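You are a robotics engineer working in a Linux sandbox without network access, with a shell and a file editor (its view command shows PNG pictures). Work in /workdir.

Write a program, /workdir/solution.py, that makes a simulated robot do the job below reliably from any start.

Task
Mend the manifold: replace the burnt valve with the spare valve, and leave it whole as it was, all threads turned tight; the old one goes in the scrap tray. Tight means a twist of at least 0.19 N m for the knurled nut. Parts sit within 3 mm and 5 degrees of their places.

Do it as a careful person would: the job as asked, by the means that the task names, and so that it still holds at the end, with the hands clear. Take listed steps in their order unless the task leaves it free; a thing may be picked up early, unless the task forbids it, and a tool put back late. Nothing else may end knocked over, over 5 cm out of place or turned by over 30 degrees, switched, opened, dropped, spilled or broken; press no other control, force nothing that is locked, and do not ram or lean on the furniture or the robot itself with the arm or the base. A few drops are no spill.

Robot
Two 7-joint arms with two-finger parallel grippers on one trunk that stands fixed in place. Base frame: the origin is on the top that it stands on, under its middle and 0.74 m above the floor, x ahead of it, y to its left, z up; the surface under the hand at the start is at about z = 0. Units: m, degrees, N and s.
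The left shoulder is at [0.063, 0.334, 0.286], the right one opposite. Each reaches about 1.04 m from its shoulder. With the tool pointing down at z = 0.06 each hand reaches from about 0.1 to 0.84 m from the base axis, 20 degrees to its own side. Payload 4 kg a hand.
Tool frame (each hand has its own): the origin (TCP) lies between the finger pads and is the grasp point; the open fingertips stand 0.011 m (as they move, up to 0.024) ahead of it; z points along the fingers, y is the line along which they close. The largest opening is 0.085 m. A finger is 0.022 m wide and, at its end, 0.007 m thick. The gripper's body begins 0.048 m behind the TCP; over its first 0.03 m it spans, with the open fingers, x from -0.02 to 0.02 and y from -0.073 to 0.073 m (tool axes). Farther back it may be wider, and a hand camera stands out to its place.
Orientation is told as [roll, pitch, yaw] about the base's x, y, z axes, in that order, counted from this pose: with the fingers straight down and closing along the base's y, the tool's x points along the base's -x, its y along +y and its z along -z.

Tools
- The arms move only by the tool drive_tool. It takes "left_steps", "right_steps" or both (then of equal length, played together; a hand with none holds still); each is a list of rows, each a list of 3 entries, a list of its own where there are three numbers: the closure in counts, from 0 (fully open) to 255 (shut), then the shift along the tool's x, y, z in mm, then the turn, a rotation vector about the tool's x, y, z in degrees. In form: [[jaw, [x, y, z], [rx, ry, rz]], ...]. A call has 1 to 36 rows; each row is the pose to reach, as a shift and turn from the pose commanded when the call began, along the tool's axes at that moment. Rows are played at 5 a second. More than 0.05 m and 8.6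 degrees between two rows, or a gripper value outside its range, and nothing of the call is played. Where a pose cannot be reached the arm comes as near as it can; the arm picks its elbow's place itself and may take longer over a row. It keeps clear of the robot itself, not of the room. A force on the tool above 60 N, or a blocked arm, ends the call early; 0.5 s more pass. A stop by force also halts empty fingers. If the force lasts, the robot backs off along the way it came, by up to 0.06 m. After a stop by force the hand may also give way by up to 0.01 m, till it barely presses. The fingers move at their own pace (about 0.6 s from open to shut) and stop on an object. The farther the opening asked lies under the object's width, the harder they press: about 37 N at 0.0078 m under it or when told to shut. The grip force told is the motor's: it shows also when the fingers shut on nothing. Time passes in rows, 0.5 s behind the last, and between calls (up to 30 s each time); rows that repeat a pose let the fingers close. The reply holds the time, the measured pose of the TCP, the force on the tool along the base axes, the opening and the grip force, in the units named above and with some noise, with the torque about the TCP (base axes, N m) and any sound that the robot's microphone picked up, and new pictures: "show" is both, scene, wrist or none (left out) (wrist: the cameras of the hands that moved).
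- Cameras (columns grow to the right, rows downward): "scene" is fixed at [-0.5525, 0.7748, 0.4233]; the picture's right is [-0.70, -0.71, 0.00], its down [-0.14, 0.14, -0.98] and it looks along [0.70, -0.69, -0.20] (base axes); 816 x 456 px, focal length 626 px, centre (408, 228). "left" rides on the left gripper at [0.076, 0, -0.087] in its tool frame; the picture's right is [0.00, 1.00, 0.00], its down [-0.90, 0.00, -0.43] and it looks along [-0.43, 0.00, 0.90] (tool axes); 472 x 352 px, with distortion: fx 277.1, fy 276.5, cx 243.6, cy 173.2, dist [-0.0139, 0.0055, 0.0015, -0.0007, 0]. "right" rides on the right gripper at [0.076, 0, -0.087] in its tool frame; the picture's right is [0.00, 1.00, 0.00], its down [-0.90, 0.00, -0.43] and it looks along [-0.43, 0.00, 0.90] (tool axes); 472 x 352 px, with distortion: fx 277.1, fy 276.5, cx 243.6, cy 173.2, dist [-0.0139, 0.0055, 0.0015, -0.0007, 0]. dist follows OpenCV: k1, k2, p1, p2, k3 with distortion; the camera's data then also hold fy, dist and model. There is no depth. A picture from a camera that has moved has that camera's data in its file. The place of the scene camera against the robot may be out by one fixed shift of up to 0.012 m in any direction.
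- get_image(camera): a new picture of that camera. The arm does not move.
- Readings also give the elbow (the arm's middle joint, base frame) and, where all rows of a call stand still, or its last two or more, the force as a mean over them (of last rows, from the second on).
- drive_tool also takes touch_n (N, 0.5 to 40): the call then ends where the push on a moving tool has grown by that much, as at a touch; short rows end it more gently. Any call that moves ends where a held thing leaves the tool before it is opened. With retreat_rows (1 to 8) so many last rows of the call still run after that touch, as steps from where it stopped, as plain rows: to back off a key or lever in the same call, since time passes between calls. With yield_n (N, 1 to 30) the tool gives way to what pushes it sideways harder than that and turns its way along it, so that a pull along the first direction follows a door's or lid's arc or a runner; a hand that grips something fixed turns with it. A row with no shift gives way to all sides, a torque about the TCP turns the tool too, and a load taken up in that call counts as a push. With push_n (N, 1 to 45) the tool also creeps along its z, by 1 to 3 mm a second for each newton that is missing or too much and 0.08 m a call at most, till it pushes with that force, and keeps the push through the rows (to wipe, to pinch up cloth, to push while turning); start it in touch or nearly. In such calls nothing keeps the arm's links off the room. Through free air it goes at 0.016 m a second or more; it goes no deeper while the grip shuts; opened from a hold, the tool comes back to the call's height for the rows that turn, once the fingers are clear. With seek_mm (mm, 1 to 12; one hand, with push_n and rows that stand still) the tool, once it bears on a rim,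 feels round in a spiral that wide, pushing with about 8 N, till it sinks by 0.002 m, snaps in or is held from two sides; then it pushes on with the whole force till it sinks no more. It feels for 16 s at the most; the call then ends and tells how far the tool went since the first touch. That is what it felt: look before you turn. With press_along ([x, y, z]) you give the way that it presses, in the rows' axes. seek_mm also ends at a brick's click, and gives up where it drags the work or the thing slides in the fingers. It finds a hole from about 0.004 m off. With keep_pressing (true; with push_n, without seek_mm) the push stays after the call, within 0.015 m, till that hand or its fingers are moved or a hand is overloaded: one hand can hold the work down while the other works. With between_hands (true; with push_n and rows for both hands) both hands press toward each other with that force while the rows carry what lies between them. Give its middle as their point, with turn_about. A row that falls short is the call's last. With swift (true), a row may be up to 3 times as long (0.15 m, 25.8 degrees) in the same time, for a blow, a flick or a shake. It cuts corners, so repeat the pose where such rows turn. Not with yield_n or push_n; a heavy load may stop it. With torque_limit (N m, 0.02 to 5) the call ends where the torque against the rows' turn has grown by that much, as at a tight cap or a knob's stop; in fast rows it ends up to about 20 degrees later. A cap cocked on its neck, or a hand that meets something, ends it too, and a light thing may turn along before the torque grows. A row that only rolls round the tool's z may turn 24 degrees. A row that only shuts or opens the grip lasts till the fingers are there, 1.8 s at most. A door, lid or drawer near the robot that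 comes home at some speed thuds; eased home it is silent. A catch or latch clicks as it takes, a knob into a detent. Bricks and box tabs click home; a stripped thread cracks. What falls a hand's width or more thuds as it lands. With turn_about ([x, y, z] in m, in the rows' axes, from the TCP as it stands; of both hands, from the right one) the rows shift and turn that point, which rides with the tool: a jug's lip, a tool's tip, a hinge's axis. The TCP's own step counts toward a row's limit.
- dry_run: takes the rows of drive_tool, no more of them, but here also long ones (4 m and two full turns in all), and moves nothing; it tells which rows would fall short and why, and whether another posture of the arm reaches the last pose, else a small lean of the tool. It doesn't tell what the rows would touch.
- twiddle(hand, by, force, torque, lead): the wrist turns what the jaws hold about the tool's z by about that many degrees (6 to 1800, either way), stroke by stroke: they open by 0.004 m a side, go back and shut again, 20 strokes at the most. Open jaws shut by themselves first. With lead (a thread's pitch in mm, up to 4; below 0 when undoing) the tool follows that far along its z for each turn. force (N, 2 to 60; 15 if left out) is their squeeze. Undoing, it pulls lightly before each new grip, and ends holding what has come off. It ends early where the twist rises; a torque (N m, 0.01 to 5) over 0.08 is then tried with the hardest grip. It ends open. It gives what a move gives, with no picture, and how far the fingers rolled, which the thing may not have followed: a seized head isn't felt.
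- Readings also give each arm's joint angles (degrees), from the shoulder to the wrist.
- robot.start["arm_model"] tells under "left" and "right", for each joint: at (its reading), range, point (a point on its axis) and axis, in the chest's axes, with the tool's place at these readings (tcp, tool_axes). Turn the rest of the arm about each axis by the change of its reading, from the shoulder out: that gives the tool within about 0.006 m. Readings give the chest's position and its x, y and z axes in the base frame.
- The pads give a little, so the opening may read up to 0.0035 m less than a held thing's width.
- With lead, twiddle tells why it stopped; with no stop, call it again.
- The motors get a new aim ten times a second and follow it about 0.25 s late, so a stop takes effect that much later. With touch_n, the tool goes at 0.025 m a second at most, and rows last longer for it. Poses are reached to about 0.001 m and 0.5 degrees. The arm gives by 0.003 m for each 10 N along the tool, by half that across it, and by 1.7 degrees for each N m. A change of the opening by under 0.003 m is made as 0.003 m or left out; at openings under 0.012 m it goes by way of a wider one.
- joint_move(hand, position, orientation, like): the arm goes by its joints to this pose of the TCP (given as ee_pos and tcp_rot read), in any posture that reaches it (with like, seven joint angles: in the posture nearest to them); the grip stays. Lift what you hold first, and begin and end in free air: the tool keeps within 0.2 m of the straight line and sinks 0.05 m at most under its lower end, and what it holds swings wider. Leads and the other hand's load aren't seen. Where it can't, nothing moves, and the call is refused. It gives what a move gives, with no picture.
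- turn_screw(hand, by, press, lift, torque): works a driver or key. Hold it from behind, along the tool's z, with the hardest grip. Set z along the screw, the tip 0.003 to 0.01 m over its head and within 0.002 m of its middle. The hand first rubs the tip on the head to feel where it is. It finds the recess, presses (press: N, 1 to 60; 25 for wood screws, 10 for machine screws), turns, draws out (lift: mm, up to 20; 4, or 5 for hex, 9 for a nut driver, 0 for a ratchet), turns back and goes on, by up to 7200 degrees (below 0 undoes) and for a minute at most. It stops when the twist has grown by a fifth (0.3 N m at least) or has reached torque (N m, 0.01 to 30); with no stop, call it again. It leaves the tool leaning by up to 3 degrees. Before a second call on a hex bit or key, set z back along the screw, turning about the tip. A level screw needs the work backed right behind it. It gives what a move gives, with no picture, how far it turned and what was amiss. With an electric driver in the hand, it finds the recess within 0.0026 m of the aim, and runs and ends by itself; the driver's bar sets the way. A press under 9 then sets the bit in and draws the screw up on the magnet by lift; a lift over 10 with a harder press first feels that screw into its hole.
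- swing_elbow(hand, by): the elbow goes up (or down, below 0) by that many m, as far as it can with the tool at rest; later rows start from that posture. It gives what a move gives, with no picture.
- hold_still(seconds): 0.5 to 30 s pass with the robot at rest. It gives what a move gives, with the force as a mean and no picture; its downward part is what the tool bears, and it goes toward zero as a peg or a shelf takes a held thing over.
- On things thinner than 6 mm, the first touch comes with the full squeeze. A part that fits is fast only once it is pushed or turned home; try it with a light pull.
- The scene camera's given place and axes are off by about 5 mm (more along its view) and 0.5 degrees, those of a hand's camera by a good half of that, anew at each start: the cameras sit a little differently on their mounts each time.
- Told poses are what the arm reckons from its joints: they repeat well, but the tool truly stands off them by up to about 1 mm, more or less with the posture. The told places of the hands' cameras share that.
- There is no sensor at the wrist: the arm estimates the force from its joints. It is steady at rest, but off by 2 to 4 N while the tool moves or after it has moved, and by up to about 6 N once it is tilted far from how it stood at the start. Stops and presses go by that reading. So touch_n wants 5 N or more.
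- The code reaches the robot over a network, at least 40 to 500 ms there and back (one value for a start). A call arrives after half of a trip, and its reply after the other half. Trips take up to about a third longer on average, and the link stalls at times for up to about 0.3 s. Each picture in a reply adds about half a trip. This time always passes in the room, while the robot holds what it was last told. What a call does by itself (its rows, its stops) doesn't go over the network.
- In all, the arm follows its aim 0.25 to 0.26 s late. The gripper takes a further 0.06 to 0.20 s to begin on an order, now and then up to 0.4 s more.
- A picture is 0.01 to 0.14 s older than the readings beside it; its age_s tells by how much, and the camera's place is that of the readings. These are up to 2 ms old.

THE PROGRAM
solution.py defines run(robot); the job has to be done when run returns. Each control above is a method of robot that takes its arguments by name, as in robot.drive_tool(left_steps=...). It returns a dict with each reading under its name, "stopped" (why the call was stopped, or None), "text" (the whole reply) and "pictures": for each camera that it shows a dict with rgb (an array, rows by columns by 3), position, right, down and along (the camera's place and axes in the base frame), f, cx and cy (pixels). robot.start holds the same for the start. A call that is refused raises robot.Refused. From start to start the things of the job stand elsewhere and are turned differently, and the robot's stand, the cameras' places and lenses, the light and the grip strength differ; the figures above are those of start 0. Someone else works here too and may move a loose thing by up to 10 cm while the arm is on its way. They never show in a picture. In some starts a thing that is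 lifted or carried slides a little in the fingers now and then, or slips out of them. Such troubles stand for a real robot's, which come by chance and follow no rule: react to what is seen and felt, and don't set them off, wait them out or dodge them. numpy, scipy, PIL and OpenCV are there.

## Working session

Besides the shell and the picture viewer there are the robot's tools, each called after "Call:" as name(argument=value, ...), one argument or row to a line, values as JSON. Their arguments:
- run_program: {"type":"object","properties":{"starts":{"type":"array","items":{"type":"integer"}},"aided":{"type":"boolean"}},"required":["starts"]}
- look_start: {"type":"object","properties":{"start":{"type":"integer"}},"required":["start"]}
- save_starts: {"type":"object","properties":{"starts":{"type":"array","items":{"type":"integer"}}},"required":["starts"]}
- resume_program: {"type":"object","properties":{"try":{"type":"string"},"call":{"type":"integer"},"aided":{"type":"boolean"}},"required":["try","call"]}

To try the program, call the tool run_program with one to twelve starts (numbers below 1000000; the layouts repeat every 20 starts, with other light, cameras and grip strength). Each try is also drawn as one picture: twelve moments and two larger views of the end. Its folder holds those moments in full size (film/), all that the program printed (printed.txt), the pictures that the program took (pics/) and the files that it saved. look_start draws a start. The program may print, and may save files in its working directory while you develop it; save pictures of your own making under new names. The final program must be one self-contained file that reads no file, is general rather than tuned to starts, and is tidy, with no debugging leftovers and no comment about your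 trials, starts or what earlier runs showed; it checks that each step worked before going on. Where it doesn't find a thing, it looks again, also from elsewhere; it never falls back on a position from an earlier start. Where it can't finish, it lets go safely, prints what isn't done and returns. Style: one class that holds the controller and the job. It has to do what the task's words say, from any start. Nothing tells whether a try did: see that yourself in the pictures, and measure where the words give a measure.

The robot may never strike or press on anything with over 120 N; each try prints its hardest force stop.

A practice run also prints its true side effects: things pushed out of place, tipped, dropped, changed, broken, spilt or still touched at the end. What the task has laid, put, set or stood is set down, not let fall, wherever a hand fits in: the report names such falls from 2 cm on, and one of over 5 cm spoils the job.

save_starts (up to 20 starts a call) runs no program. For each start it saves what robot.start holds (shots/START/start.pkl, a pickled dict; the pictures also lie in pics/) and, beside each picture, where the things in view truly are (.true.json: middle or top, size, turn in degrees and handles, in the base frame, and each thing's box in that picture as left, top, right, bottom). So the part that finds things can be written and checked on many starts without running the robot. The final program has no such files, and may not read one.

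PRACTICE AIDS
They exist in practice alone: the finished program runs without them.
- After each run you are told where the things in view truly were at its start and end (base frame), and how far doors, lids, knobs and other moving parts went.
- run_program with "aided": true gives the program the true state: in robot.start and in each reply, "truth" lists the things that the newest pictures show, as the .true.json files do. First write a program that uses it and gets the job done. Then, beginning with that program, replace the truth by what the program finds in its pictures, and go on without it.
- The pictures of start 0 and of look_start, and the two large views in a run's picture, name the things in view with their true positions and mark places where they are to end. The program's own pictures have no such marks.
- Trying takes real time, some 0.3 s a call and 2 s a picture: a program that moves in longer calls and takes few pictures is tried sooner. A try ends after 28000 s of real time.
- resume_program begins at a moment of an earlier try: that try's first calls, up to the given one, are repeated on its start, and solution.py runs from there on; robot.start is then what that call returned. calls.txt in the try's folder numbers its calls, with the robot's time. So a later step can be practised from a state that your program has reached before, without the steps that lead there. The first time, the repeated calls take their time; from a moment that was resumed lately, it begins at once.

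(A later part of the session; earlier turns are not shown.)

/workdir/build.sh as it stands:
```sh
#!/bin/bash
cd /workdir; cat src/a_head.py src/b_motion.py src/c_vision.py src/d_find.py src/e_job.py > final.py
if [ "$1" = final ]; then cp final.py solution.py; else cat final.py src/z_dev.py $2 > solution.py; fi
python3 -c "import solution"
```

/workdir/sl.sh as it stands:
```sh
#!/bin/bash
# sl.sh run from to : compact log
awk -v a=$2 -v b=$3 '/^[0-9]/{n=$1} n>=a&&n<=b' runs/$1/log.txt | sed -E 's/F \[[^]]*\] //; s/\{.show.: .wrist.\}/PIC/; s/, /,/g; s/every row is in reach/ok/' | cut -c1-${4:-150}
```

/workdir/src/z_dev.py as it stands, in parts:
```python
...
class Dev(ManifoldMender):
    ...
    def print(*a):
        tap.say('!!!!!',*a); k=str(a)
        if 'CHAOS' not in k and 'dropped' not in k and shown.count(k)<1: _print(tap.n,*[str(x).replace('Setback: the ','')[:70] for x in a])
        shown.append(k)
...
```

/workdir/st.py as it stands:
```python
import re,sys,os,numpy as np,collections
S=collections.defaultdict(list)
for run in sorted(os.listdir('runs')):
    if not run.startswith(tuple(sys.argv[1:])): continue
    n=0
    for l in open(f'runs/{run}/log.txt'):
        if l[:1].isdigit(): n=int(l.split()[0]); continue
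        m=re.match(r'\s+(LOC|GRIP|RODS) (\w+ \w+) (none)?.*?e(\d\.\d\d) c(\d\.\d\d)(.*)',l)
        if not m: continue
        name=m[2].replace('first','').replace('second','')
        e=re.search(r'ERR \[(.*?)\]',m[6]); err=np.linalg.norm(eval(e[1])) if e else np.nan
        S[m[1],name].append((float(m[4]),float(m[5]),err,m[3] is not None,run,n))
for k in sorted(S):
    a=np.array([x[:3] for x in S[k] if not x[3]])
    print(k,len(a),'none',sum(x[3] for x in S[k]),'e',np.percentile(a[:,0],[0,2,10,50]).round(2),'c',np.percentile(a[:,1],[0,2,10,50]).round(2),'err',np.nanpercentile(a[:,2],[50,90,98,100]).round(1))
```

```bash
cd /workdir; python3 - <<'EOF'
s=open('src/a_head.py').read().rstrip('\n')+'\n'; open('src/a_head.py','w').write(s)
s=open('src/b_motion.py').read(); print(repr(s[:30])); open('src/b_motion.py','w').write('\n\n'+s.lstrip('\n'))
EOF
./build.sh; python3 - <<'EOF'
import ast,re
s=open('/workdir/final.py').read(); t=ast.parse(s)
names=set()
for n in ast.walk(t):
    if isinstance(n,ast.FunctionDef): names.add(n.name)
for n in t.body:
    if isinstance(n,ast.Assign):
        for x in ast.walk(n.targets[0]):
            if isinstance(x,ast.Name): names.add(x.id)
    if isinstance(n,(ast.Import,ast.ImportFrom)):
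        for a in n.names: names.add(a.asname or a.name)
print([n for n in names if len(re.findall(r'\b'+n+r'\b',s))<2])
for f in ast.walk(t):
    if isinstance(f,ast.FunctionDef):
        st={x.id for x in ast.walk(f) if isinstance(x,ast.Name) and isinstance(x.ctx,ast.Store)}|{a.arg for a in f.args.args}
        ld={x.id for x in ast.walk(f) if isinstance(x,ast.Name) and isinstance(x.ctx,ast.Load)}
        if st-ld-{'_','self'}: print(f.name,st-ld)
print(len(s.split('\n')),'\n\n\n\n' in s)
EOF
```

```text
'\n\nclass ManifoldMender:\n    ""'
['__init__']
1494 False
```

Call:
run_program(
  starts=[40,41,42,43,44,45,46,47,48,49,50,51],
  aided=true,
)

```text
start 40: the program ran to its end; ended at 884 s after 354 calls; force stops 0; side effects: none; picture: runs/019_start40/film.png
truly, at the start (base frame, m): grey valve middle [0.24, -0.161, 0.037], turned -90.0 degrees; spare valve middle [0.219, -0.52, 0.009], turned -152.0 degrees; feed plate middle [0.24, -0.144, 0.07], turned -90.0 degrees; grey valve middle [0.24, -0.161, 0.087], turned -90.0 degrees; end cover middle [0.24, -0.15, 0.104], turned -90.0 degrees; knurled nut middle [0.24, -0.122, 0.12], turned -90.0 degrees; knurled nut middle [0.24, -0.178, 0.12], turned -90.0 degrees; burnt valve middle [0.24, -0.161, 0.053], turned -90.0 degrees; scrap tray top [0.27, 0.1, 0.004], turned -90.0 degrees; valve leaflet middle [0.561, 0.025, 0.133], turned -97.0 degrees; scrap tray middle [0.27, 0.1, 0.015], turned -90.0 degrees
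truly, at the end (base frame, m): grey valve middle [0.24, -0.161, 0.037], turned -90.0 degrees; spare valve middle [0.24, -0.161, 0.053], turned -90.0 degrees; feed plate middle [0.24, -0.145, 0.07], turned -90.0 degrees; grey valve middle [0.24, -0.161, 0.087], turned -90.0 degrees; end cover middle [0.24, -0.151, 0.104], turned -90.0 degrees; knurled nut middle [0.24, -0.122, 0.12], turned -93.0 degrees; knurled nut middle [0.24, -0.178, 0.12], turned 112.0 degrees; burnt valve middle [0.271, 0.099, 0.013], turned -90.0 degrees; scrap tray top [0.27, 0.1, 0.004], turned -90.0 degrees; scrap tray middle [0.27, 0.1, 0.015], turned -90.0 degrees; valve leaflet middle [0.561, 0.025, 0.133], turned -97.0 degrees
354 The manifold is mended.

start 41: the program ran to its end; ended at 889 s after 318 calls; force stops 0; side effects: none; picture: runs/019_start41/film.png
truly, at the start (base frame, m): grey valve middle [0.24, -0.061, 0.037], turned -90.0 degrees; spare valve middle [0.233, -0.268, 0.009], turned 7.0 degrees; feed plate middle [0.24, -0.044, 0.07], turned -90.0 degrees; grey valve middle [0.24, -0.061, 0.087], turned -90.0 degrees; end cover middle [0.24, -0.05, 0.104], turned -90.0 degrees; knurled nut middle [0.24, -0.022, 0.12], turned -90.0 degrees; knurled nut middle [0.24, -0.078, 0.12], turned -90.0 degrees; burnt valve middle [0.24, -0.061, 0.053], turned -90.0 degrees; scrap tray top [0.27, 0.2, 0.004], turned -90.0 degrees; valve leaflet middle [0.586, -0.107, 0.133], turned -81.0 degrees; scrap tray middle [0.27, 0.2, 0.015], turned -90.0 degrees
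truly, at the end (base frame, m): grey valve middle [0.24, -0.061, 0.037], turned -90.0 degrees; spare valve middle [0.24, -0.061, 0.053], turned -90.0 degrees; feed plate middle [0.239, -0.045, 0.07], turned -90.0 degrees; grey valve middle [0.241, -0.061, 0.087], turned -90.0 degrees; end cover middle [0.24, -0.051, 0.104], turned -90.0 degrees; knurled nut middle [0.24, -0.022, 0.12], turned -116.0 degrees; knurled nut middle [0.24, -0.078, 0.12], turned -127.0 degrees; burnt valve middle [0.267, 0.199, 0.013], turned -90.0 degrees; scrap tray top [0.27, 0.2, 0.004], turned -90.0 degrees; scrap tray middle [0.27, 0.2, 0.015], turned -90.0 degrees; valve leaflet middle [0.586, -0.107, 0.133], turned -81.0 degrees
108 grey valve slipped out of the fingers.
318 The manifold is mended.

start 42: the program ran to its end; ended at 867 s after 327 calls; force stops 0; side effects: none; picture: runs/019_start42/film.png
truly, at the start (base frame, m): grey valve middle [0.24, -0.16, 0.037], turned -90.0 degrees; spare valve middle [0.224, -0.343, 0.009], turned -28.0 degrees; feed plate middle [0.24, -0.144, 0.07], turned -90.0 degrees; grey valve middle [0.24, -0.161, 0.087], turned -90.0 degrees; end cover middle [0.24, -0.15, 0.104], turned -90.0 degrees; burnt valve middle [0.24, -0.16, 0.053], turned -90.0 degrees; valve leaflet middle [0.533, -0.007, 0.133], turned -91.0 degrees; scrap tray middle [0.27, 0.1, 0.015], turned -90.0 degrees
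truly, at the end (base frame, m): grey valve middle [0.24, -0.161, 0.037], turned -90.0 degrees; spare valve middle [0.24, -0.161, 0.053], turned -90.0 degrees; feed plate middle [0.24, -0.145, 0.07], turned -90.0 degrees; grey valve middle [0.24, -0.161, 0.087], turned -91.0 degrees; end cover middle [0.24, -0.151, 0.104], turned -90.0 degrees; knurled nut middle [0.24, -0.122, 0.12], turned -91.0 degrees; knurled nut middle [0.24, -0.178, 0.12], turned 116.0 degrees; burnt valve middle [0.27, 0.098, 0.013], turned 90.0 degrees; scrap tray top [0.27, 0.1, 0.004], turned -90.0 degrees; scrap tray middle [0.27, 0.1, 0.015], turned -90.0 degrees; valve leaflet middle [0.533, -0.007, 0.133], turned -91.0 degrees
327 The manifold is mended.

start 43: the program ran to its end; ended at 800 s after 334 calls; force stops 0; side effects: none; picture: runs/019_start43/film.png
truly, at the start (base frame, m): grey valve middle [0.19, -0.061, 0.037], turned -90.0 degrees; spare valve middle [0.288, -0.257, 0.009], turned -108.0 degrees; feed plate middle [0.19, -0.044, 0.07], turned -90.0 degrees; grey valve middle [0.19, -0.061, 0.087], turned -90.0 degrees; end cover middle [0.19, -0.05, 0.104], turned -90.0 degrees; knurled nut middle [0.19, -0.022, 0.12], turned -90.0 degrees; knurled nut middle [0.19, -0.078, 0.12], turned -90.0 degrees; burnt valve middle [0.19, -0.061, 0.053], turned -90.0 degrees; scrap tray top [0.22, 0.2, 0.004], turned -90.0 degrees; valve leaflet middle [0.473, 0.071, 0.133], turned -86.0 degrees; scrap tray middle [0.22, 0.2, 0.015], turned -90.0 degrees
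truly, at the end (base frame, m): grey valve middle [0.19, -0.061, 0.037], turned -90.0 degrees; spare valve middle [0.19, -0.061, 0.053], turned -90.0 degrees; feed plate middle [0.191, -0.045, 0.07], turned -90.0 degrees; grey valve middle [0.189, -0.061, 0.087], turned -90.0 degrees; end cover middle [0.189, -0.051, 0.104], turned -90.0 degrees; knurled nut middle [0.19, -0.022, 0.12], turned 117.0 degrees; knurled nut middle [0.19, -0.078, 0.12], turned 110.0 degrees; burnt valve middle [0.227, 0.19, 0.013], turned 90.0 degrees; scrap tray top [0.22, 0.2, 0.004], turned -90.0 degrees; valve leaflet middle [0.473, 0.071, 0.133], turned -86.0 degrees; scrap tray middle [0.22, 0.2, 0.015], turned -90.0 degrees
334 The manifold is mended.

start 44: the program ran to its end; ended at 855 s after 359 calls; force stops 0; side effects: none; picture: runs/019_start44/film.png
truly, at the start (base frame, m): grey valve middle [0.24, -0.061, 0.037], turned -90.0 degrees; spare valve middle [0.185, -0.271, 0.009], turned 85.0 degrees; feed plate middle [0.24, -0.044, 0.07], turned -90.0 degrees; grey valve middle [0.24, -0.061, 0.087], turned -90.0 degrees; end cover middle [0.24, -0.05, 0.104], turned -90.0 degrees; knurled nut middle [0.24, -0.022, 0.12], turned -90.0 degrees; knurled nut middle [0.24, -0.078, 0.12], turned -90.0 degrees; burnt valve middle [0.24, -0.061, 0.053], turned -90.0 degrees; scrap tray top [0.27, 0.2, 0.004], turned -90.0 degrees; valve leaflet middle [0.55, -0.107, 0.133], turned -90.0 degrees; scrap tray middle [0.27, 0.2, 0.015], turned -90.0 degrees
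truly, at the end (base frame, m): grey valve middle [0.24, -0.061, 0.037], turned -90.0 degrees; spare valve middle [0.24, -0.06, 0.053], turned -90.0 degrees; feed plate middle [0.241, -0.044, 0.07], turned -90.0 degrees; grey valve middle [0.24, -0.061, 0.087], turned -90.0 degrees; end cover middle [0.24, -0.05, 0.104], turned -90.0 degrees; knurled nut middle [0.24, -0.022, 0.12], turned -114.0 degrees; knurled nut middle [0.24, -0.078, 0.12], turned -123.0 degrees; burnt valve middle [0.269, 0.199, 0.013], turned -90.0 degrees; scrap tray top [0.27, 0.2, 0.004], turned -90.0 degrees; valve leaflet middle [0.55, -0.107, 0.133], turned -90.0 degrees; scrap tray middle [0.27, 0.2, 0.015], turned -90.0 degrees
359 The manifold is mended.

start 45: the program ran to its end; ended at 921 s after 340 calls; force stops 0; side effects: none; picture: runs/019_start45/film.png
truly, at the start (base frame, m): grey valve middle [0.24, -0.061, 0.037], turned -90.0 degrees; spare valve middle [0.123, -0.183, 0.009], turned 129.0 degrees; feed plate middle [0.24, -0.044, 0.07], turned -90.0 degrees; grey valve middle [0.24, -0.061, 0.087], turned -90.0 degrees; end cover middle [0.24, -0.05, 0.104], turned -90.0 degrees; knurled nut middle [0.24, -0.022, 0.12], turned -90.0 degrees; knurled nut middle [0.24, -0.078, 0.12], turned -90.0 degrees; burnt valve middle [0.24, -0.061, 0.053], turned -90.0 degrees; valve leaflet middle [0.498, 0.047, 0.133], turned -72.0 degrees; scrap tray middle [0.27, 0.2, 0.015], turned -90.0 degrees
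truly, at the end (base frame, m): grey valve middle [0.24, -0.061, 0.037], turned -90.0 degrees; spare valve middle [0.241, -0.061, 0.053], turned -90.0 degrees; feed plate middle [0.24, -0.045, 0.07], turned -90.0 degrees; grey valve middle [0.24, -0.061, 0.087], turned -90.0 degrees; end cover middle [0.24, -0.051, 0.104], turned -90.0 degrees; knurled nut middle [0.24, -0.022, 0.12], turned -115.0 degrees; knurled nut middle [0.24, -0.078, 0.12], turned -129.0 degrees; burnt valve middle [0.27, 0.199, 0.013], turned -91.0 degrees; scrap tray top [0.27, 0.2, 0.004], turned -90.0 degrees; valve leaflet middle [0.498, 0.047, 0.133], turned -72.0 degrees; scrap tray middle [0.27, 0.2, 0.015], turned -90.0 degrees
340 The manifold is mended.

start 46: the program ran to its end; ended at 903 s after 386 calls; force stops 0; side effects: none; picture: runs/019_start46/film.png
truly, at the start (base frame, m): grey valve middle [0.24, -0.111, 0.037], turned -90.0 degrees; spare valve middle [0.189, -0.26, 0.009], turned 149.0 degrees; feed plate middle [0.24, -0.094, 0.07], turned -90.0 degrees; grey valve middle [0.24, -0.111, 0.087], turned -90.0 degrees; end cover middle [0.24, -0.1, 0.104], turned -90.0 degrees; knurled nut middle [0.24, -0.072, 0.12], turned -90.0 degrees; knurled nut middle [0.24, -0.128, 0.12], turned -90.0 degrees; burnt valve middle [0.24, -0.111, 0.053], turned -90.0 degrees; valve leaflet middle [0.505, -0.026, 0.133], turned -73.0 degrees
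truly, at the end (base frame, m): grey valve middle [0.24, -0.111, 0.037], turned -90.0 degrees; spare valve middle [0.24, -0.11, 0.053], turned -90.0 degrees; feed plate middle [0.24, -0.095, 0.07], turned -90.0 degrees; grey valve middle [0.239, -0.111, 0.087], turned -90.0 degrees; end cover middle [0.24, -0.101, 0.104], turned -89.0 degrees; knurled nut middle [0.24, -0.072, 0.12], turned -116.0 degrees; knurled nut middle [0.24, -0.128, 0.12], turned -125.0 degrees; burnt valve middle [0.269, 0.15, 0.013], turned 90.0 degrees; scrap tray top [0.27, 0.15, 0.004], turned -90.0 degrees; valve leaflet middle [0.505, -0.026, 0.133], turned -73.0 degrees; scrap tray middle [0.27, 0.15, 0.015], turned -90.0 degrees
227 fingers met something on their way to the grey valve.
386 The manifold is mended.

start 47: the program ran to its end; ended at 801 s after 329 calls; force stops 0; side effects: none; picture: runs/019_start47/film.png
truly, at the start (base frame, m): grey valve middle [0.24, -0.06, 0.037], turned -90.0 degrees; spare valve middle [0.143, -0.213, 0.009], turned 22.0 degrees; feed plate middle [0.24, -0.044, 0.07], turned -90.0 degrees; grey valve middle [0.24, -0.061, 0.087], turned -90.0 degrees; end cover middle [0.24, -0.05, 0.104], turned -90.0 degrees; knurled nut middle [0.24, -0.022, 0.12], turned -90.0 degrees; knurled nut middle [0.24, -0.078, 0.12], turned -90.0 degrees; burnt valve middle [0.24, -0.06, 0.053], turned -90.0 degrees; scrap tray top [0.27, 0.2, 0.004], turned -90.0 degrees; scrap tray middle [0.27, 0.2, 0.015], turned -90.0 degrees; valve leaflet middle [0.575, -0.088, 0.133], turned -85.0 degrees
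truly, at the end (base frame, m): grey valve middle [0.24, -0.061, 0.037], turned -90.0 degrees; spare valve middle [0.24, -0.061, 0.053], turned -90.0 degrees; feed plate middle [0.24, -0.045, 0.07], turned -90.0 degrees; grey valve middle [0.24, -0.061, 0.087], turned -90.0 degrees; end cover middle [0.24, -0.051, 0.104], turned -90.0 degrees; knurled nut middle [0.24, -0.022, 0.12], turned -114.0 degrees; knurled nut middle [0.24, -0.078, 0.12], turned -122.0 degrees; burnt valve middle [0.268, 0.199, 0.013], turned -90.0 degrees; scrap tray top [0.27, 0.2, 0.004], turned -90.0 degrees; valve leaflet middle [0.575, -0.088, 0.133], turned -85.0 degrees; scrap tray middle [0.27, 0.2, 0.015], turned -90.0 degrees
329 The manifold is mended.

start 48: the program ran to its end; ended at 879 s after 370 calls; force stops 0; side effects: none; picture: runs/019_start48/film.png
truly, at the start (base frame, m): grey valve middle [0.24, -0.16, 0.037], turned -90.0 degrees; spare valve middle [0.243, -0.471, 0.009], turned 86.0 degrees; feed plate middle [0.24, -0.144, 0.07], turned -90.0 degrees; grey valve middle [0.24, -0.161, 0.087], turned -90.0 degrees; end cover middle [0.24, -0.15, 0.104], turned -90.0 degrees; knurled nut middle [0.24, -0.122, 0.12], turned -90.0 degrees; knurled nut middle [0.24, -0.178, 0.12], turned -90.0 degrees; burnt valve middle [0.24, -0.16, 0.053], turned -90.0 degrees; scrap tray top [0.27, 0.1, 0.004], turned -90.0 degrees; valve leaflet middle [0.609, -0.201, 0.133], turned -91.0 degrees; scrap tray middle [0.27, 0.1, 0.015], turned -90.0 degrees
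truly, at the end (base frame, m): grey valve middle [0.24, -0.161, 0.037], turned -90.0 degrees; spare valve middle [0.241, -0.161, 0.053], turned -90.0 degrees; feed plate middle [0.239, -0.145, 0.07], turned -90.0 degrees; grey valve middle [0.24, -0.161, 0.087], turned -90.0 degrees; end cover middle [0.24, -0.151, 0.104], turned -90.0 degrees; knurled nut middle [0.24, -0.122, 0.12], turned -120.0 degrees; knurled nut middle [0.24, -0.178, 0.12], turned 143.0 degrees; burnt valve middle [0.269, 0.099, 0.013], turned -90.0 degrees; scrap tray top [0.27, 0.1, 0.004], turned -90.0 degrees; scrap tray middle [0.27, 0.1, 0.015], turned -90.0 degrees; valve leaflet middle [0.609, -0.201, 0.133], turned -91.0 degrees
122 end cover slipped out of the fingers.
231 grey valve slipped out of the fingers.
326 second nut slipped out of the fingers.
370 The manifold is mended.

start 49: the program ran to its end; ended at 990 s after 338 calls; force stops 0; side effects: none; picture: runs/019_start49/film.png
truly, at the start (base frame, m): grey valve middle [0.19, -0.161, 0.037], turned -90.0 degrees; spare valve middle [0.234, -0.307, 0.009], turned -39.0 degrees; feed plate middle [0.19, -0.144, 0.07], turned -90.0 degrees; grey valve middle [0.19, -0.161, 0.087], turned -90.0 degrees; end cover middle [0.19, -0.15, 0.104], turned -90.0 degrees; knurled nut middle [0.19, -0.122, 0.12], turned -90.0 degrees; knurled nut middle [0.19, -0.178, 0.12], turned -90.0 degrees; burnt valve middle [0.19, -0.161, 0.053], turned -90.0 degrees; scrap tray top [0.22, 0.1, 0.004], turned -90.0 degrees; valve leaflet middle [0.55, -0.141, 0.133], turned -96.0 degrees
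truly, at the end (base frame, m): grey valve middle [0.19, -0.161, 0.037], turned -90.0 degrees; spare valve middle [0.19, -0.161, 0.053], turned -90.0 degrees; feed plate middle [0.19, -0.144, 0.07], turned -90.0 degrees; grey valve middle [0.19, -0.161, 0.087], turned -90.0 degrees; end cover middle [0.19, -0.151, 0.104], turned -90.0 degrees; knurled nut middle [0.19, -0.122, 0.12], turned 111.0 degrees; knurled nut middle [0.19, -0.178, 0.12], turned 105.0 degrees; burnt valve middle [0.22, 0.098, 0.013], turned 90.0 degrees; scrap tray top [0.22, 0.1, 0.004], turned -90.0 degrees; scrap tray middle [0.22, 0.1, 0.015], turned -90.0 degrees; valve leaflet middle [0.55, -0.141, 0.133], turned -96.0 degrees
338 The manifold is mended.

start 50: the program ran to its end; ended at 892 s after 352 calls; force stops 0; side effects: none; picture: runs/019_start50/film.png
truly, at the start (base frame, m): grey valve middle [0.24, -0.16, 0.037], turned -90.0 degrees; spare valve middle [0.304, -0.355, 0.009], turned 105.0 degrees; feed plate middle [0.24, -0.144, 0.07], turned -90.0 degrees; grey valve middle [0.24, -0.161, 0.087], turned -90.0 degrees; end cover middle [0.24, -0.15, 0.104], turned -90.0 degrees; knurled nut middle [0.24, -0.122, 0.12], turned -90.0 degrees; knurled nut middle [0.24, -0.178, 0.12], turned -90.0 degrees; burnt valve middle [0.24, -0.16, 0.053], turned -90.0 degrees; scrap tray top [0.27, 0.1, 0.004], turned -90.0 degrees; valve leaflet middle [0.602, -0.208, 0.133], turned -101.0 degrees; scrap tray middle [0.27, 0.1, 0.015], turned -90.0 degrees
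truly, at the end (base frame, m): grey valve middle [0.239, -0.16, 0.037], turned -90.0 degrees; spare valve middle [0.239, -0.16, 0.053], turned -90.0 degrees; feed plate middle [0.239, -0.145, 0.07], turned -90.0 degrees; grey valve middle [0.239, -0.161, 0.087], turned -90.0 degrees; end cover middle [0.239, -0.15, 0.104], turned -90.0 degrees; knurled nut middle [0.24, -0.122, 0.12], turned -121.0 degrees; knurled nut middle [0.24, -0.178, 0.12], turned 143.0 degrees; burnt valve middle [0.269, 0.098, 0.013], turned -90.0 degrees; scrap tray top [0.27, 0.1, 0.004], turned -90.0 degrees; scrap tray middle [0.27, 0.1, 0.015], turned -90.0 degrees; valve leaflet middle [0.602, -0.208, 0.133], turned -101.0 degrees
352 The manifold is mended.

start 51: the program ran to its end; ended at 811 s after 353 calls; force stops 0; side effects: none; picture: runs/019_start51/film.png
truly, at the start (base frame, m): grey valve middle [0.24, -0.11, 0.037], turned -90.0 degrees; spare valve middle [0.48, -0.254, 0.009], turned 158.0 degrees; feed plate middle [0.24, -0.094, 0.07], turned -90.0 degrees; grey valve middle [0.24, -0.111, 0.087], turned -90.0 degrees; end cover middle [0.24, -0.1, 0.104], turned -90.0 degrees; knurled nut middle [0.24, -0.072, 0.12], turned -90.0 degrees; knurled nut middle [0.24, -0.128, 0.12], turned -90.0 degrees; burnt valve middle [0.24, -0.11, 0.053], turned -90.0 degrees; scrap tray top [0.27, 0.15, 0.004], turned -90.0 degrees; valve leaflet middle [0.583, 0.04, 0.133], turned -86.0 degrees; scrap tray middle [0.27, 0.15, 0.015], turned -90.0 degrees
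truly, at the end (base frame, m): grey valve middle [0.24, -0.11, 0.037], turned -90.0 degrees; spare valve middle [0.24, -0.111, 0.053], turned -90.0 degrees; feed plate middle [0.24, -0.094, 0.07], turned -90.0 degrees; grey valve middle [0.24, -0.11, 0.087], turned -90.0 degrees; end cover middle [0.24, -0.1, 0.104], turned -90.0 degrees; knurled nut middle [0.24, -0.072, 0.12], turned -122.0 degrees; knurled nut middle [0.24, -0.128, 0.12], turned -129.0 degrees; burnt valve middle [0.269, 0.15, 0.013], turned -90.0 degrees; scrap tray top [0.27, 0.15, 0.004], turned -90.0 degrees; scrap tray middle [0.27, 0.15, 0.015], turned -90.0 degrees; valve leaflet middle [0.583, 0.04, 0.133], turned -86.0 degrees
353 The manifold is mended.
```

```bash
cd /workdir; ./sl.sh 019_start46 216 236 200; grep -h "twidd" runs/019_start4[0-3]/log.txt | cut -c1-20,150-420; python3 st.py 019
```

```text
216 drive l 11 464.6 [0.2399,-0.0998,0.089] [0.0,-0.1,90.2] o 0.042 q [52,39,-24,99,21,46,4] {'touch_n': 10} stopped in row 11 (left hand): the force on the tool changed by as much as was asked; the c
217 drive l 1 465.8 [0.2399,-0.0999,0.0889] [0.0,-0.1,90.2] o 0.058 q [52,39,-24,99,21,46,4]   
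218 drive l 4 467.2 [0.2391,-0.0992,0.1808] [0.0,0.0,90.2] o 0.058 q [49,31,-28,93,16,60,8]   
219 drive l 1 468.1 [0.2392,-0.0993,0.1802] [0.1,-0.1,90.2] o 0.058 q [49,31,-28,93,16,60,8]   
220 drive l 1 468.8 [0.2392,-0.0993,0.1802] [0.0,-0.1,90.2] o 0.058 q [49,31,-28,93,16,60,8] PIC  
   RODS feed plate [-0.9,-0.2,0.1] y-0.2 t0.0 n22 e0.90 c0.82 ERR [-0.4,0.8,-0.4] dyaw 0.4 ttilt 0
===== put_on grey valve
221 dry left ok
   GRASP grey valve left [0.0,0.0,26.5] y-0.0 t0.0
222 drive l 3 471.7 [0.343,-0.1064,0.1794] [0.2,-0.1,90.6] o 0.058 q [42,38,-26,81,17,65,19]   
223 drive l 1 472.4 [0.3425,-0.1063,0.1797] [0.0,-0.1,90.6] o 0.058 q [42,38,-26,81,17,65,19] PIC  
   LOC grey valve [342.7,-106.4,0.0] y90.6 t0.0 e0.99 c0.87 ERR [-0.2,1.1,-0.5] dyaw 0.6 ttilt 0
224 drive l 3 474.1 [0.3423,-0.1069,0.0711] [0.1,-0.1,90.6] o 0.058 q [44,46,-23,88,21,50,16]   
225 drive l 1 474.9 [0.3425,-0.1065,0.0713] [0.0,-0.1,90.6] o 0.058 q [44,46,-23,88,21,50,16] PIC  
   LOC grey valve [343.1,-106.1,0.0] y90.5 t0.0 e1.00 c0.99 ERR [0.2,1.4,-0.5] dyaw 0.5 ttilt 0
226 drive l 1 475.9 [0.3424,-0.1054,0.0515] [0.1,-0.2,90.6] o 0.058 q [44,48,-22,89,22,48,15]   
227 drive l 5 477.8 [0.3454,-0.1069,0.0354] [-0.8,0.1,90.8] o 0.058 q [45,49,-21,90,23,45,14] {'touch_n': 12} stopped in row 5 (left hand): the force on the tool changed by as much as was asked; the c
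!!!!! Setback: the fingers met something on their way to the grey valve.
228 drive l 1 478.8 [0.3454,-0.1069,0.0341] [-0.8,0.1,90.8] o 0.0699 q [45,49,-21,90,23,45,14]   
229 drive l 5 480.6 [0.3446,-0.106,0.1795] [-0.8,0.2,90.8] o 0.0699 q [42,37,-25,82,17,64,19]   
230 drive l 1 481.3 [0.3444,-0.1062,0.179] [-0.8,0.1,90.8] o 0.0699 q [42,37,-25,82,17,64,19]   
231 drive l 1 482.1 [0.3444,-0.1062,0.179] [-0.8,0.1,90.8] o 0.0699 q [42,37,-25,82,17,64,19] PIC  
   LOC grey valve [392.4,-140.2,0.0] y90.8 t0.0 e0.80 c0.75 ERR [-0.5,1.3,-0.5] dyaw 0.8 ttilt 0
232 drive r 1 484.0 [0.2803,-0.5998,0.3599] [-0.2,0.1,89.8] o 0.0852 q [-48,5,3,92,0,83,-39] PIC  
   LOC grey valve [389.0,-138.4,0.0] y90.1 t0.0 e0.82 c0.88 ERR [-4.0,3.1,-0.5] dyaw 0.1 ttilt 0
233 dry left ok
234 drive l 5 486.6 [0.3416,-0.1061,0.3599] [-0.8,0.2,90.8] o 0.0699 q [44,31,-27,58,14,93,23]   
235 drive l 9 489.2 [0.3774,0.2211,0.3588] [-0.5,0.2,90.2] o 0.0699 q [2,3,-17,94,1,83,70]   
236 drive l 1 490.0 [0.3801,0.2191,0.3601] [0.0,-0.1,90.2] o 0.0699 q [3,4,-18,92,1,83,69]   
310 twidd l 0 693.2 e': 0.35, 'lead': 1.0} the twist at the wrist rose to the torque asked for {'fingers rolled': 248.0, 'strokes': 4}
312 twidd l 0 716.9  'torque': 0.35, 'lead': 1.0} the twist at the wrist rose to the torque asked for {'fingers rolled': 57.0, 'strokes': 4}
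314 twidd l 0 731.4 rque': 0.35, 'lead': 1.0} the twist at the wrist rose to the torque asked for {'fingers rolled': 2.0, 'strokes': 2}
347 twidd l 0 865.1 'torque': 0.35, 'lead': 1.0} the twist at the wrist rose to the torque asked for {'fingers rolled': 264.0, 'strokes': 4}
349 twidd l 0 878.6 rque': 0.35, 'lead': 1.0} the twist at the wrist rose to the torque asked for {'fingers rolled': 1.0, 'strokes': 2}
272 twidd l 0 674.9  'torque': 0.35, 'lead': 1.0} the twist at the wrist rose to the torque asked for {'fingers rolled': 258.0, 'strokes': 4}
274 twidd l 0 688.7 'torque': 0.35, 'lead': 1.0} the twist at the wrist rose to the torque asked for {'fingers rolled': 2.0, 'strokes': 2}
309 twidd l 0 829.4 rque': 0.35, 'lead': 1.0} the twist at the wrist rose to the torque asked for {'fingers rolled': 274.0, 'strokes': 4}
311 twidd l 0 867.7 rque': 0.35, 'lead': 1.0} the twist at the wrist rose to the torque asked for {'fingers rolled': 211.0, 'strokes': 5}
313 twidd l 0 882.7 torque': 0.35, 'lead': 1.0} the twist at the wrist rose to the torque asked for {'fingers rolled': 15.0, 'strokes': 2}
283 twidd l 0 692.4 'torque': 0.35, 'lead': 1.0} the twist at the wrist rose to the torque asked for {'fingers rolled': 249.0, 'strokes': 4}
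285 twidd l 0 705.9 torque': 0.35, 'lead': 1.0} the twist at the wrist rose to the torque asked for {'fingers rolled': 2.0, 'strokes': 2}
320 twidd l 0 846.7 orque': 0.35, 'lead': 1.0} the twist at the wrist rose to the torque asked for {'fingers rolled': 264.0, 'strokes': 4}
322 twidd l 0 860.6 rque': 0.35, 'lead': 1.0} the twist at the wrist rose to the torque asked for {'fingers rolled': 2.0, 'strokes': 2}
289 twidd l 0 633.6  'torque': 0.35, 'lead': 1.0} the twist at the wrist rose to the torque asked for {'fingers rolled': 268.0, 'strokes': 4}
291 twidd l 0 646.9  'torque': 0.35, 'lead': 1.0} the twist at the wrist rose to the torque asked for {'fingers rolled': 11.0, 'strokes': 2}
327 twidd l 0 779.8 orque': 0.35, 'lead': 1.0} the twist at the wrist rose to the torque asked for {'fingers rolled': 265.0, 'strokes': 4}
329 twidd l 0 793.7 rque': 0.35, 'lead': 1.0} the twist at the wrist rose to the torque asked for {'fingers rolled': 12.0, 'strokes': 2}
('GRIP', ' nut') 96 none 0 e [0.78 0.81 0.83 0.91] c [0. 0. 0. 1.] err [1.  1.5 2.1 3.1]
('GRIP', 'burnt valve') 24 none 0 e [0.99 0.99 0.99 1.  ] c [0.86 0.9  0.94 0.96] err [1.1 1.5 1.8 1.9]
('GRIP', 'end cover') 47 none 0 e [0.8  0.89 0.92 0.96] c [1. 1. 1. 1.] err [1.  1.7 1.8 1.9]
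('GRIP', 'feed plate') 48 none 0 e [0.96 0.96 0.98 1.  ] c [0.96 0.96 0.99 0.99] err [0.9 1.4 1.6 1.7]
('GRIP', 'grey valve') 48 none 0 e [0.91 0.93 0.93 0.98] c [0.88 0.92 0.94 0.98] err [0.9 1.3 1.6 1.6]
('GRIP', 'spare valve') 36 none 0 e [0.94 0.95 0.96 0.99] c [0.83 0.89 0.92 0.97] err [1.  1.8 2.8 2.9]
('LOC', ' nut') 75 none 0 e [0.82 0.82 0.9  1.  ] c [1. 1. 1. 1.] err [1.1 1.4 1.8 2. ]
('LOC', 'burnt valve') 12 none 0 e [0.96 0.96 0.98 0.99] c [0.86 0.86 0.87 0.92] err [1.2 1.8 1.8 1.8]
('LOC', 'end cover') 36 none 0 e [0.89 0.89 0.9  0.97] c [1. 1. 1. 1.] err [1.1 1.3 1.6 1.8]
('LOC', 'feed plate') 36 none 0 e [0.9  0.93 0.98 1.  ] c [0.81 0.84 0.86 0.98] err [1.  1.5 1.7 1.8]
('LOC', 'grey valve') 49 none 0 e [0.8  0.82 0.94 0.99] c [0.75 0.76 0.87 0.97] err [1.1 1.6 2.6 5.1]
('LOC', 'scrap tray') 87 none 0 e [0.82 0.84 0.91 0.96] c [0.75 0.9  0.97 1.  ] err [ 1.7  6.1  8.4 10.5]
('LOC', 'spare valve') 70 none 0 e [0.85 0.88 0.95 0.99] c [0.84 0.84 0.86 0.93] err [1.4 5.  8.5 9.3]
('RODS', ' nut') 24 none 0 e [0.97 0.97 0.98 1.  ] c [1. 1. 1. 1.] err [1.  1.3 1.8 2. ]
('RODS', 'burnt valve') 12 none 0 e [0.84 0.85 0.88 0.89] c [0.84 0.84 0.85 0.89] err [0.9 1.4 1.5 1.5]
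('RODS', 'end cover') 24 none 0 e [0.81 0.82 0.83 0.86] c [0.99 0.99 1.   1.  ] err [2.  3.2 3.6 4. ]
('RODS', 'feed plate') 24 none 0 e [0.88 0.88 0.9  0.91] c [0.78 0.78 0.78 0.82] err [1.  1.7 1.9 2. ]
('RODS', 'grey valve') 24 none 0 e [0.9  0.9  0.9  0.93] c [0.88 0.88 0.92 0.97] err [1.3 1.7 1.7 1.8]
('RODS', 'spare valve') 12 none 0 e [0.87 0.87 0.89 0.91] c [0.86 0.87 0.91 0.93] err [1.3 1.6 1.7 1.7]
```

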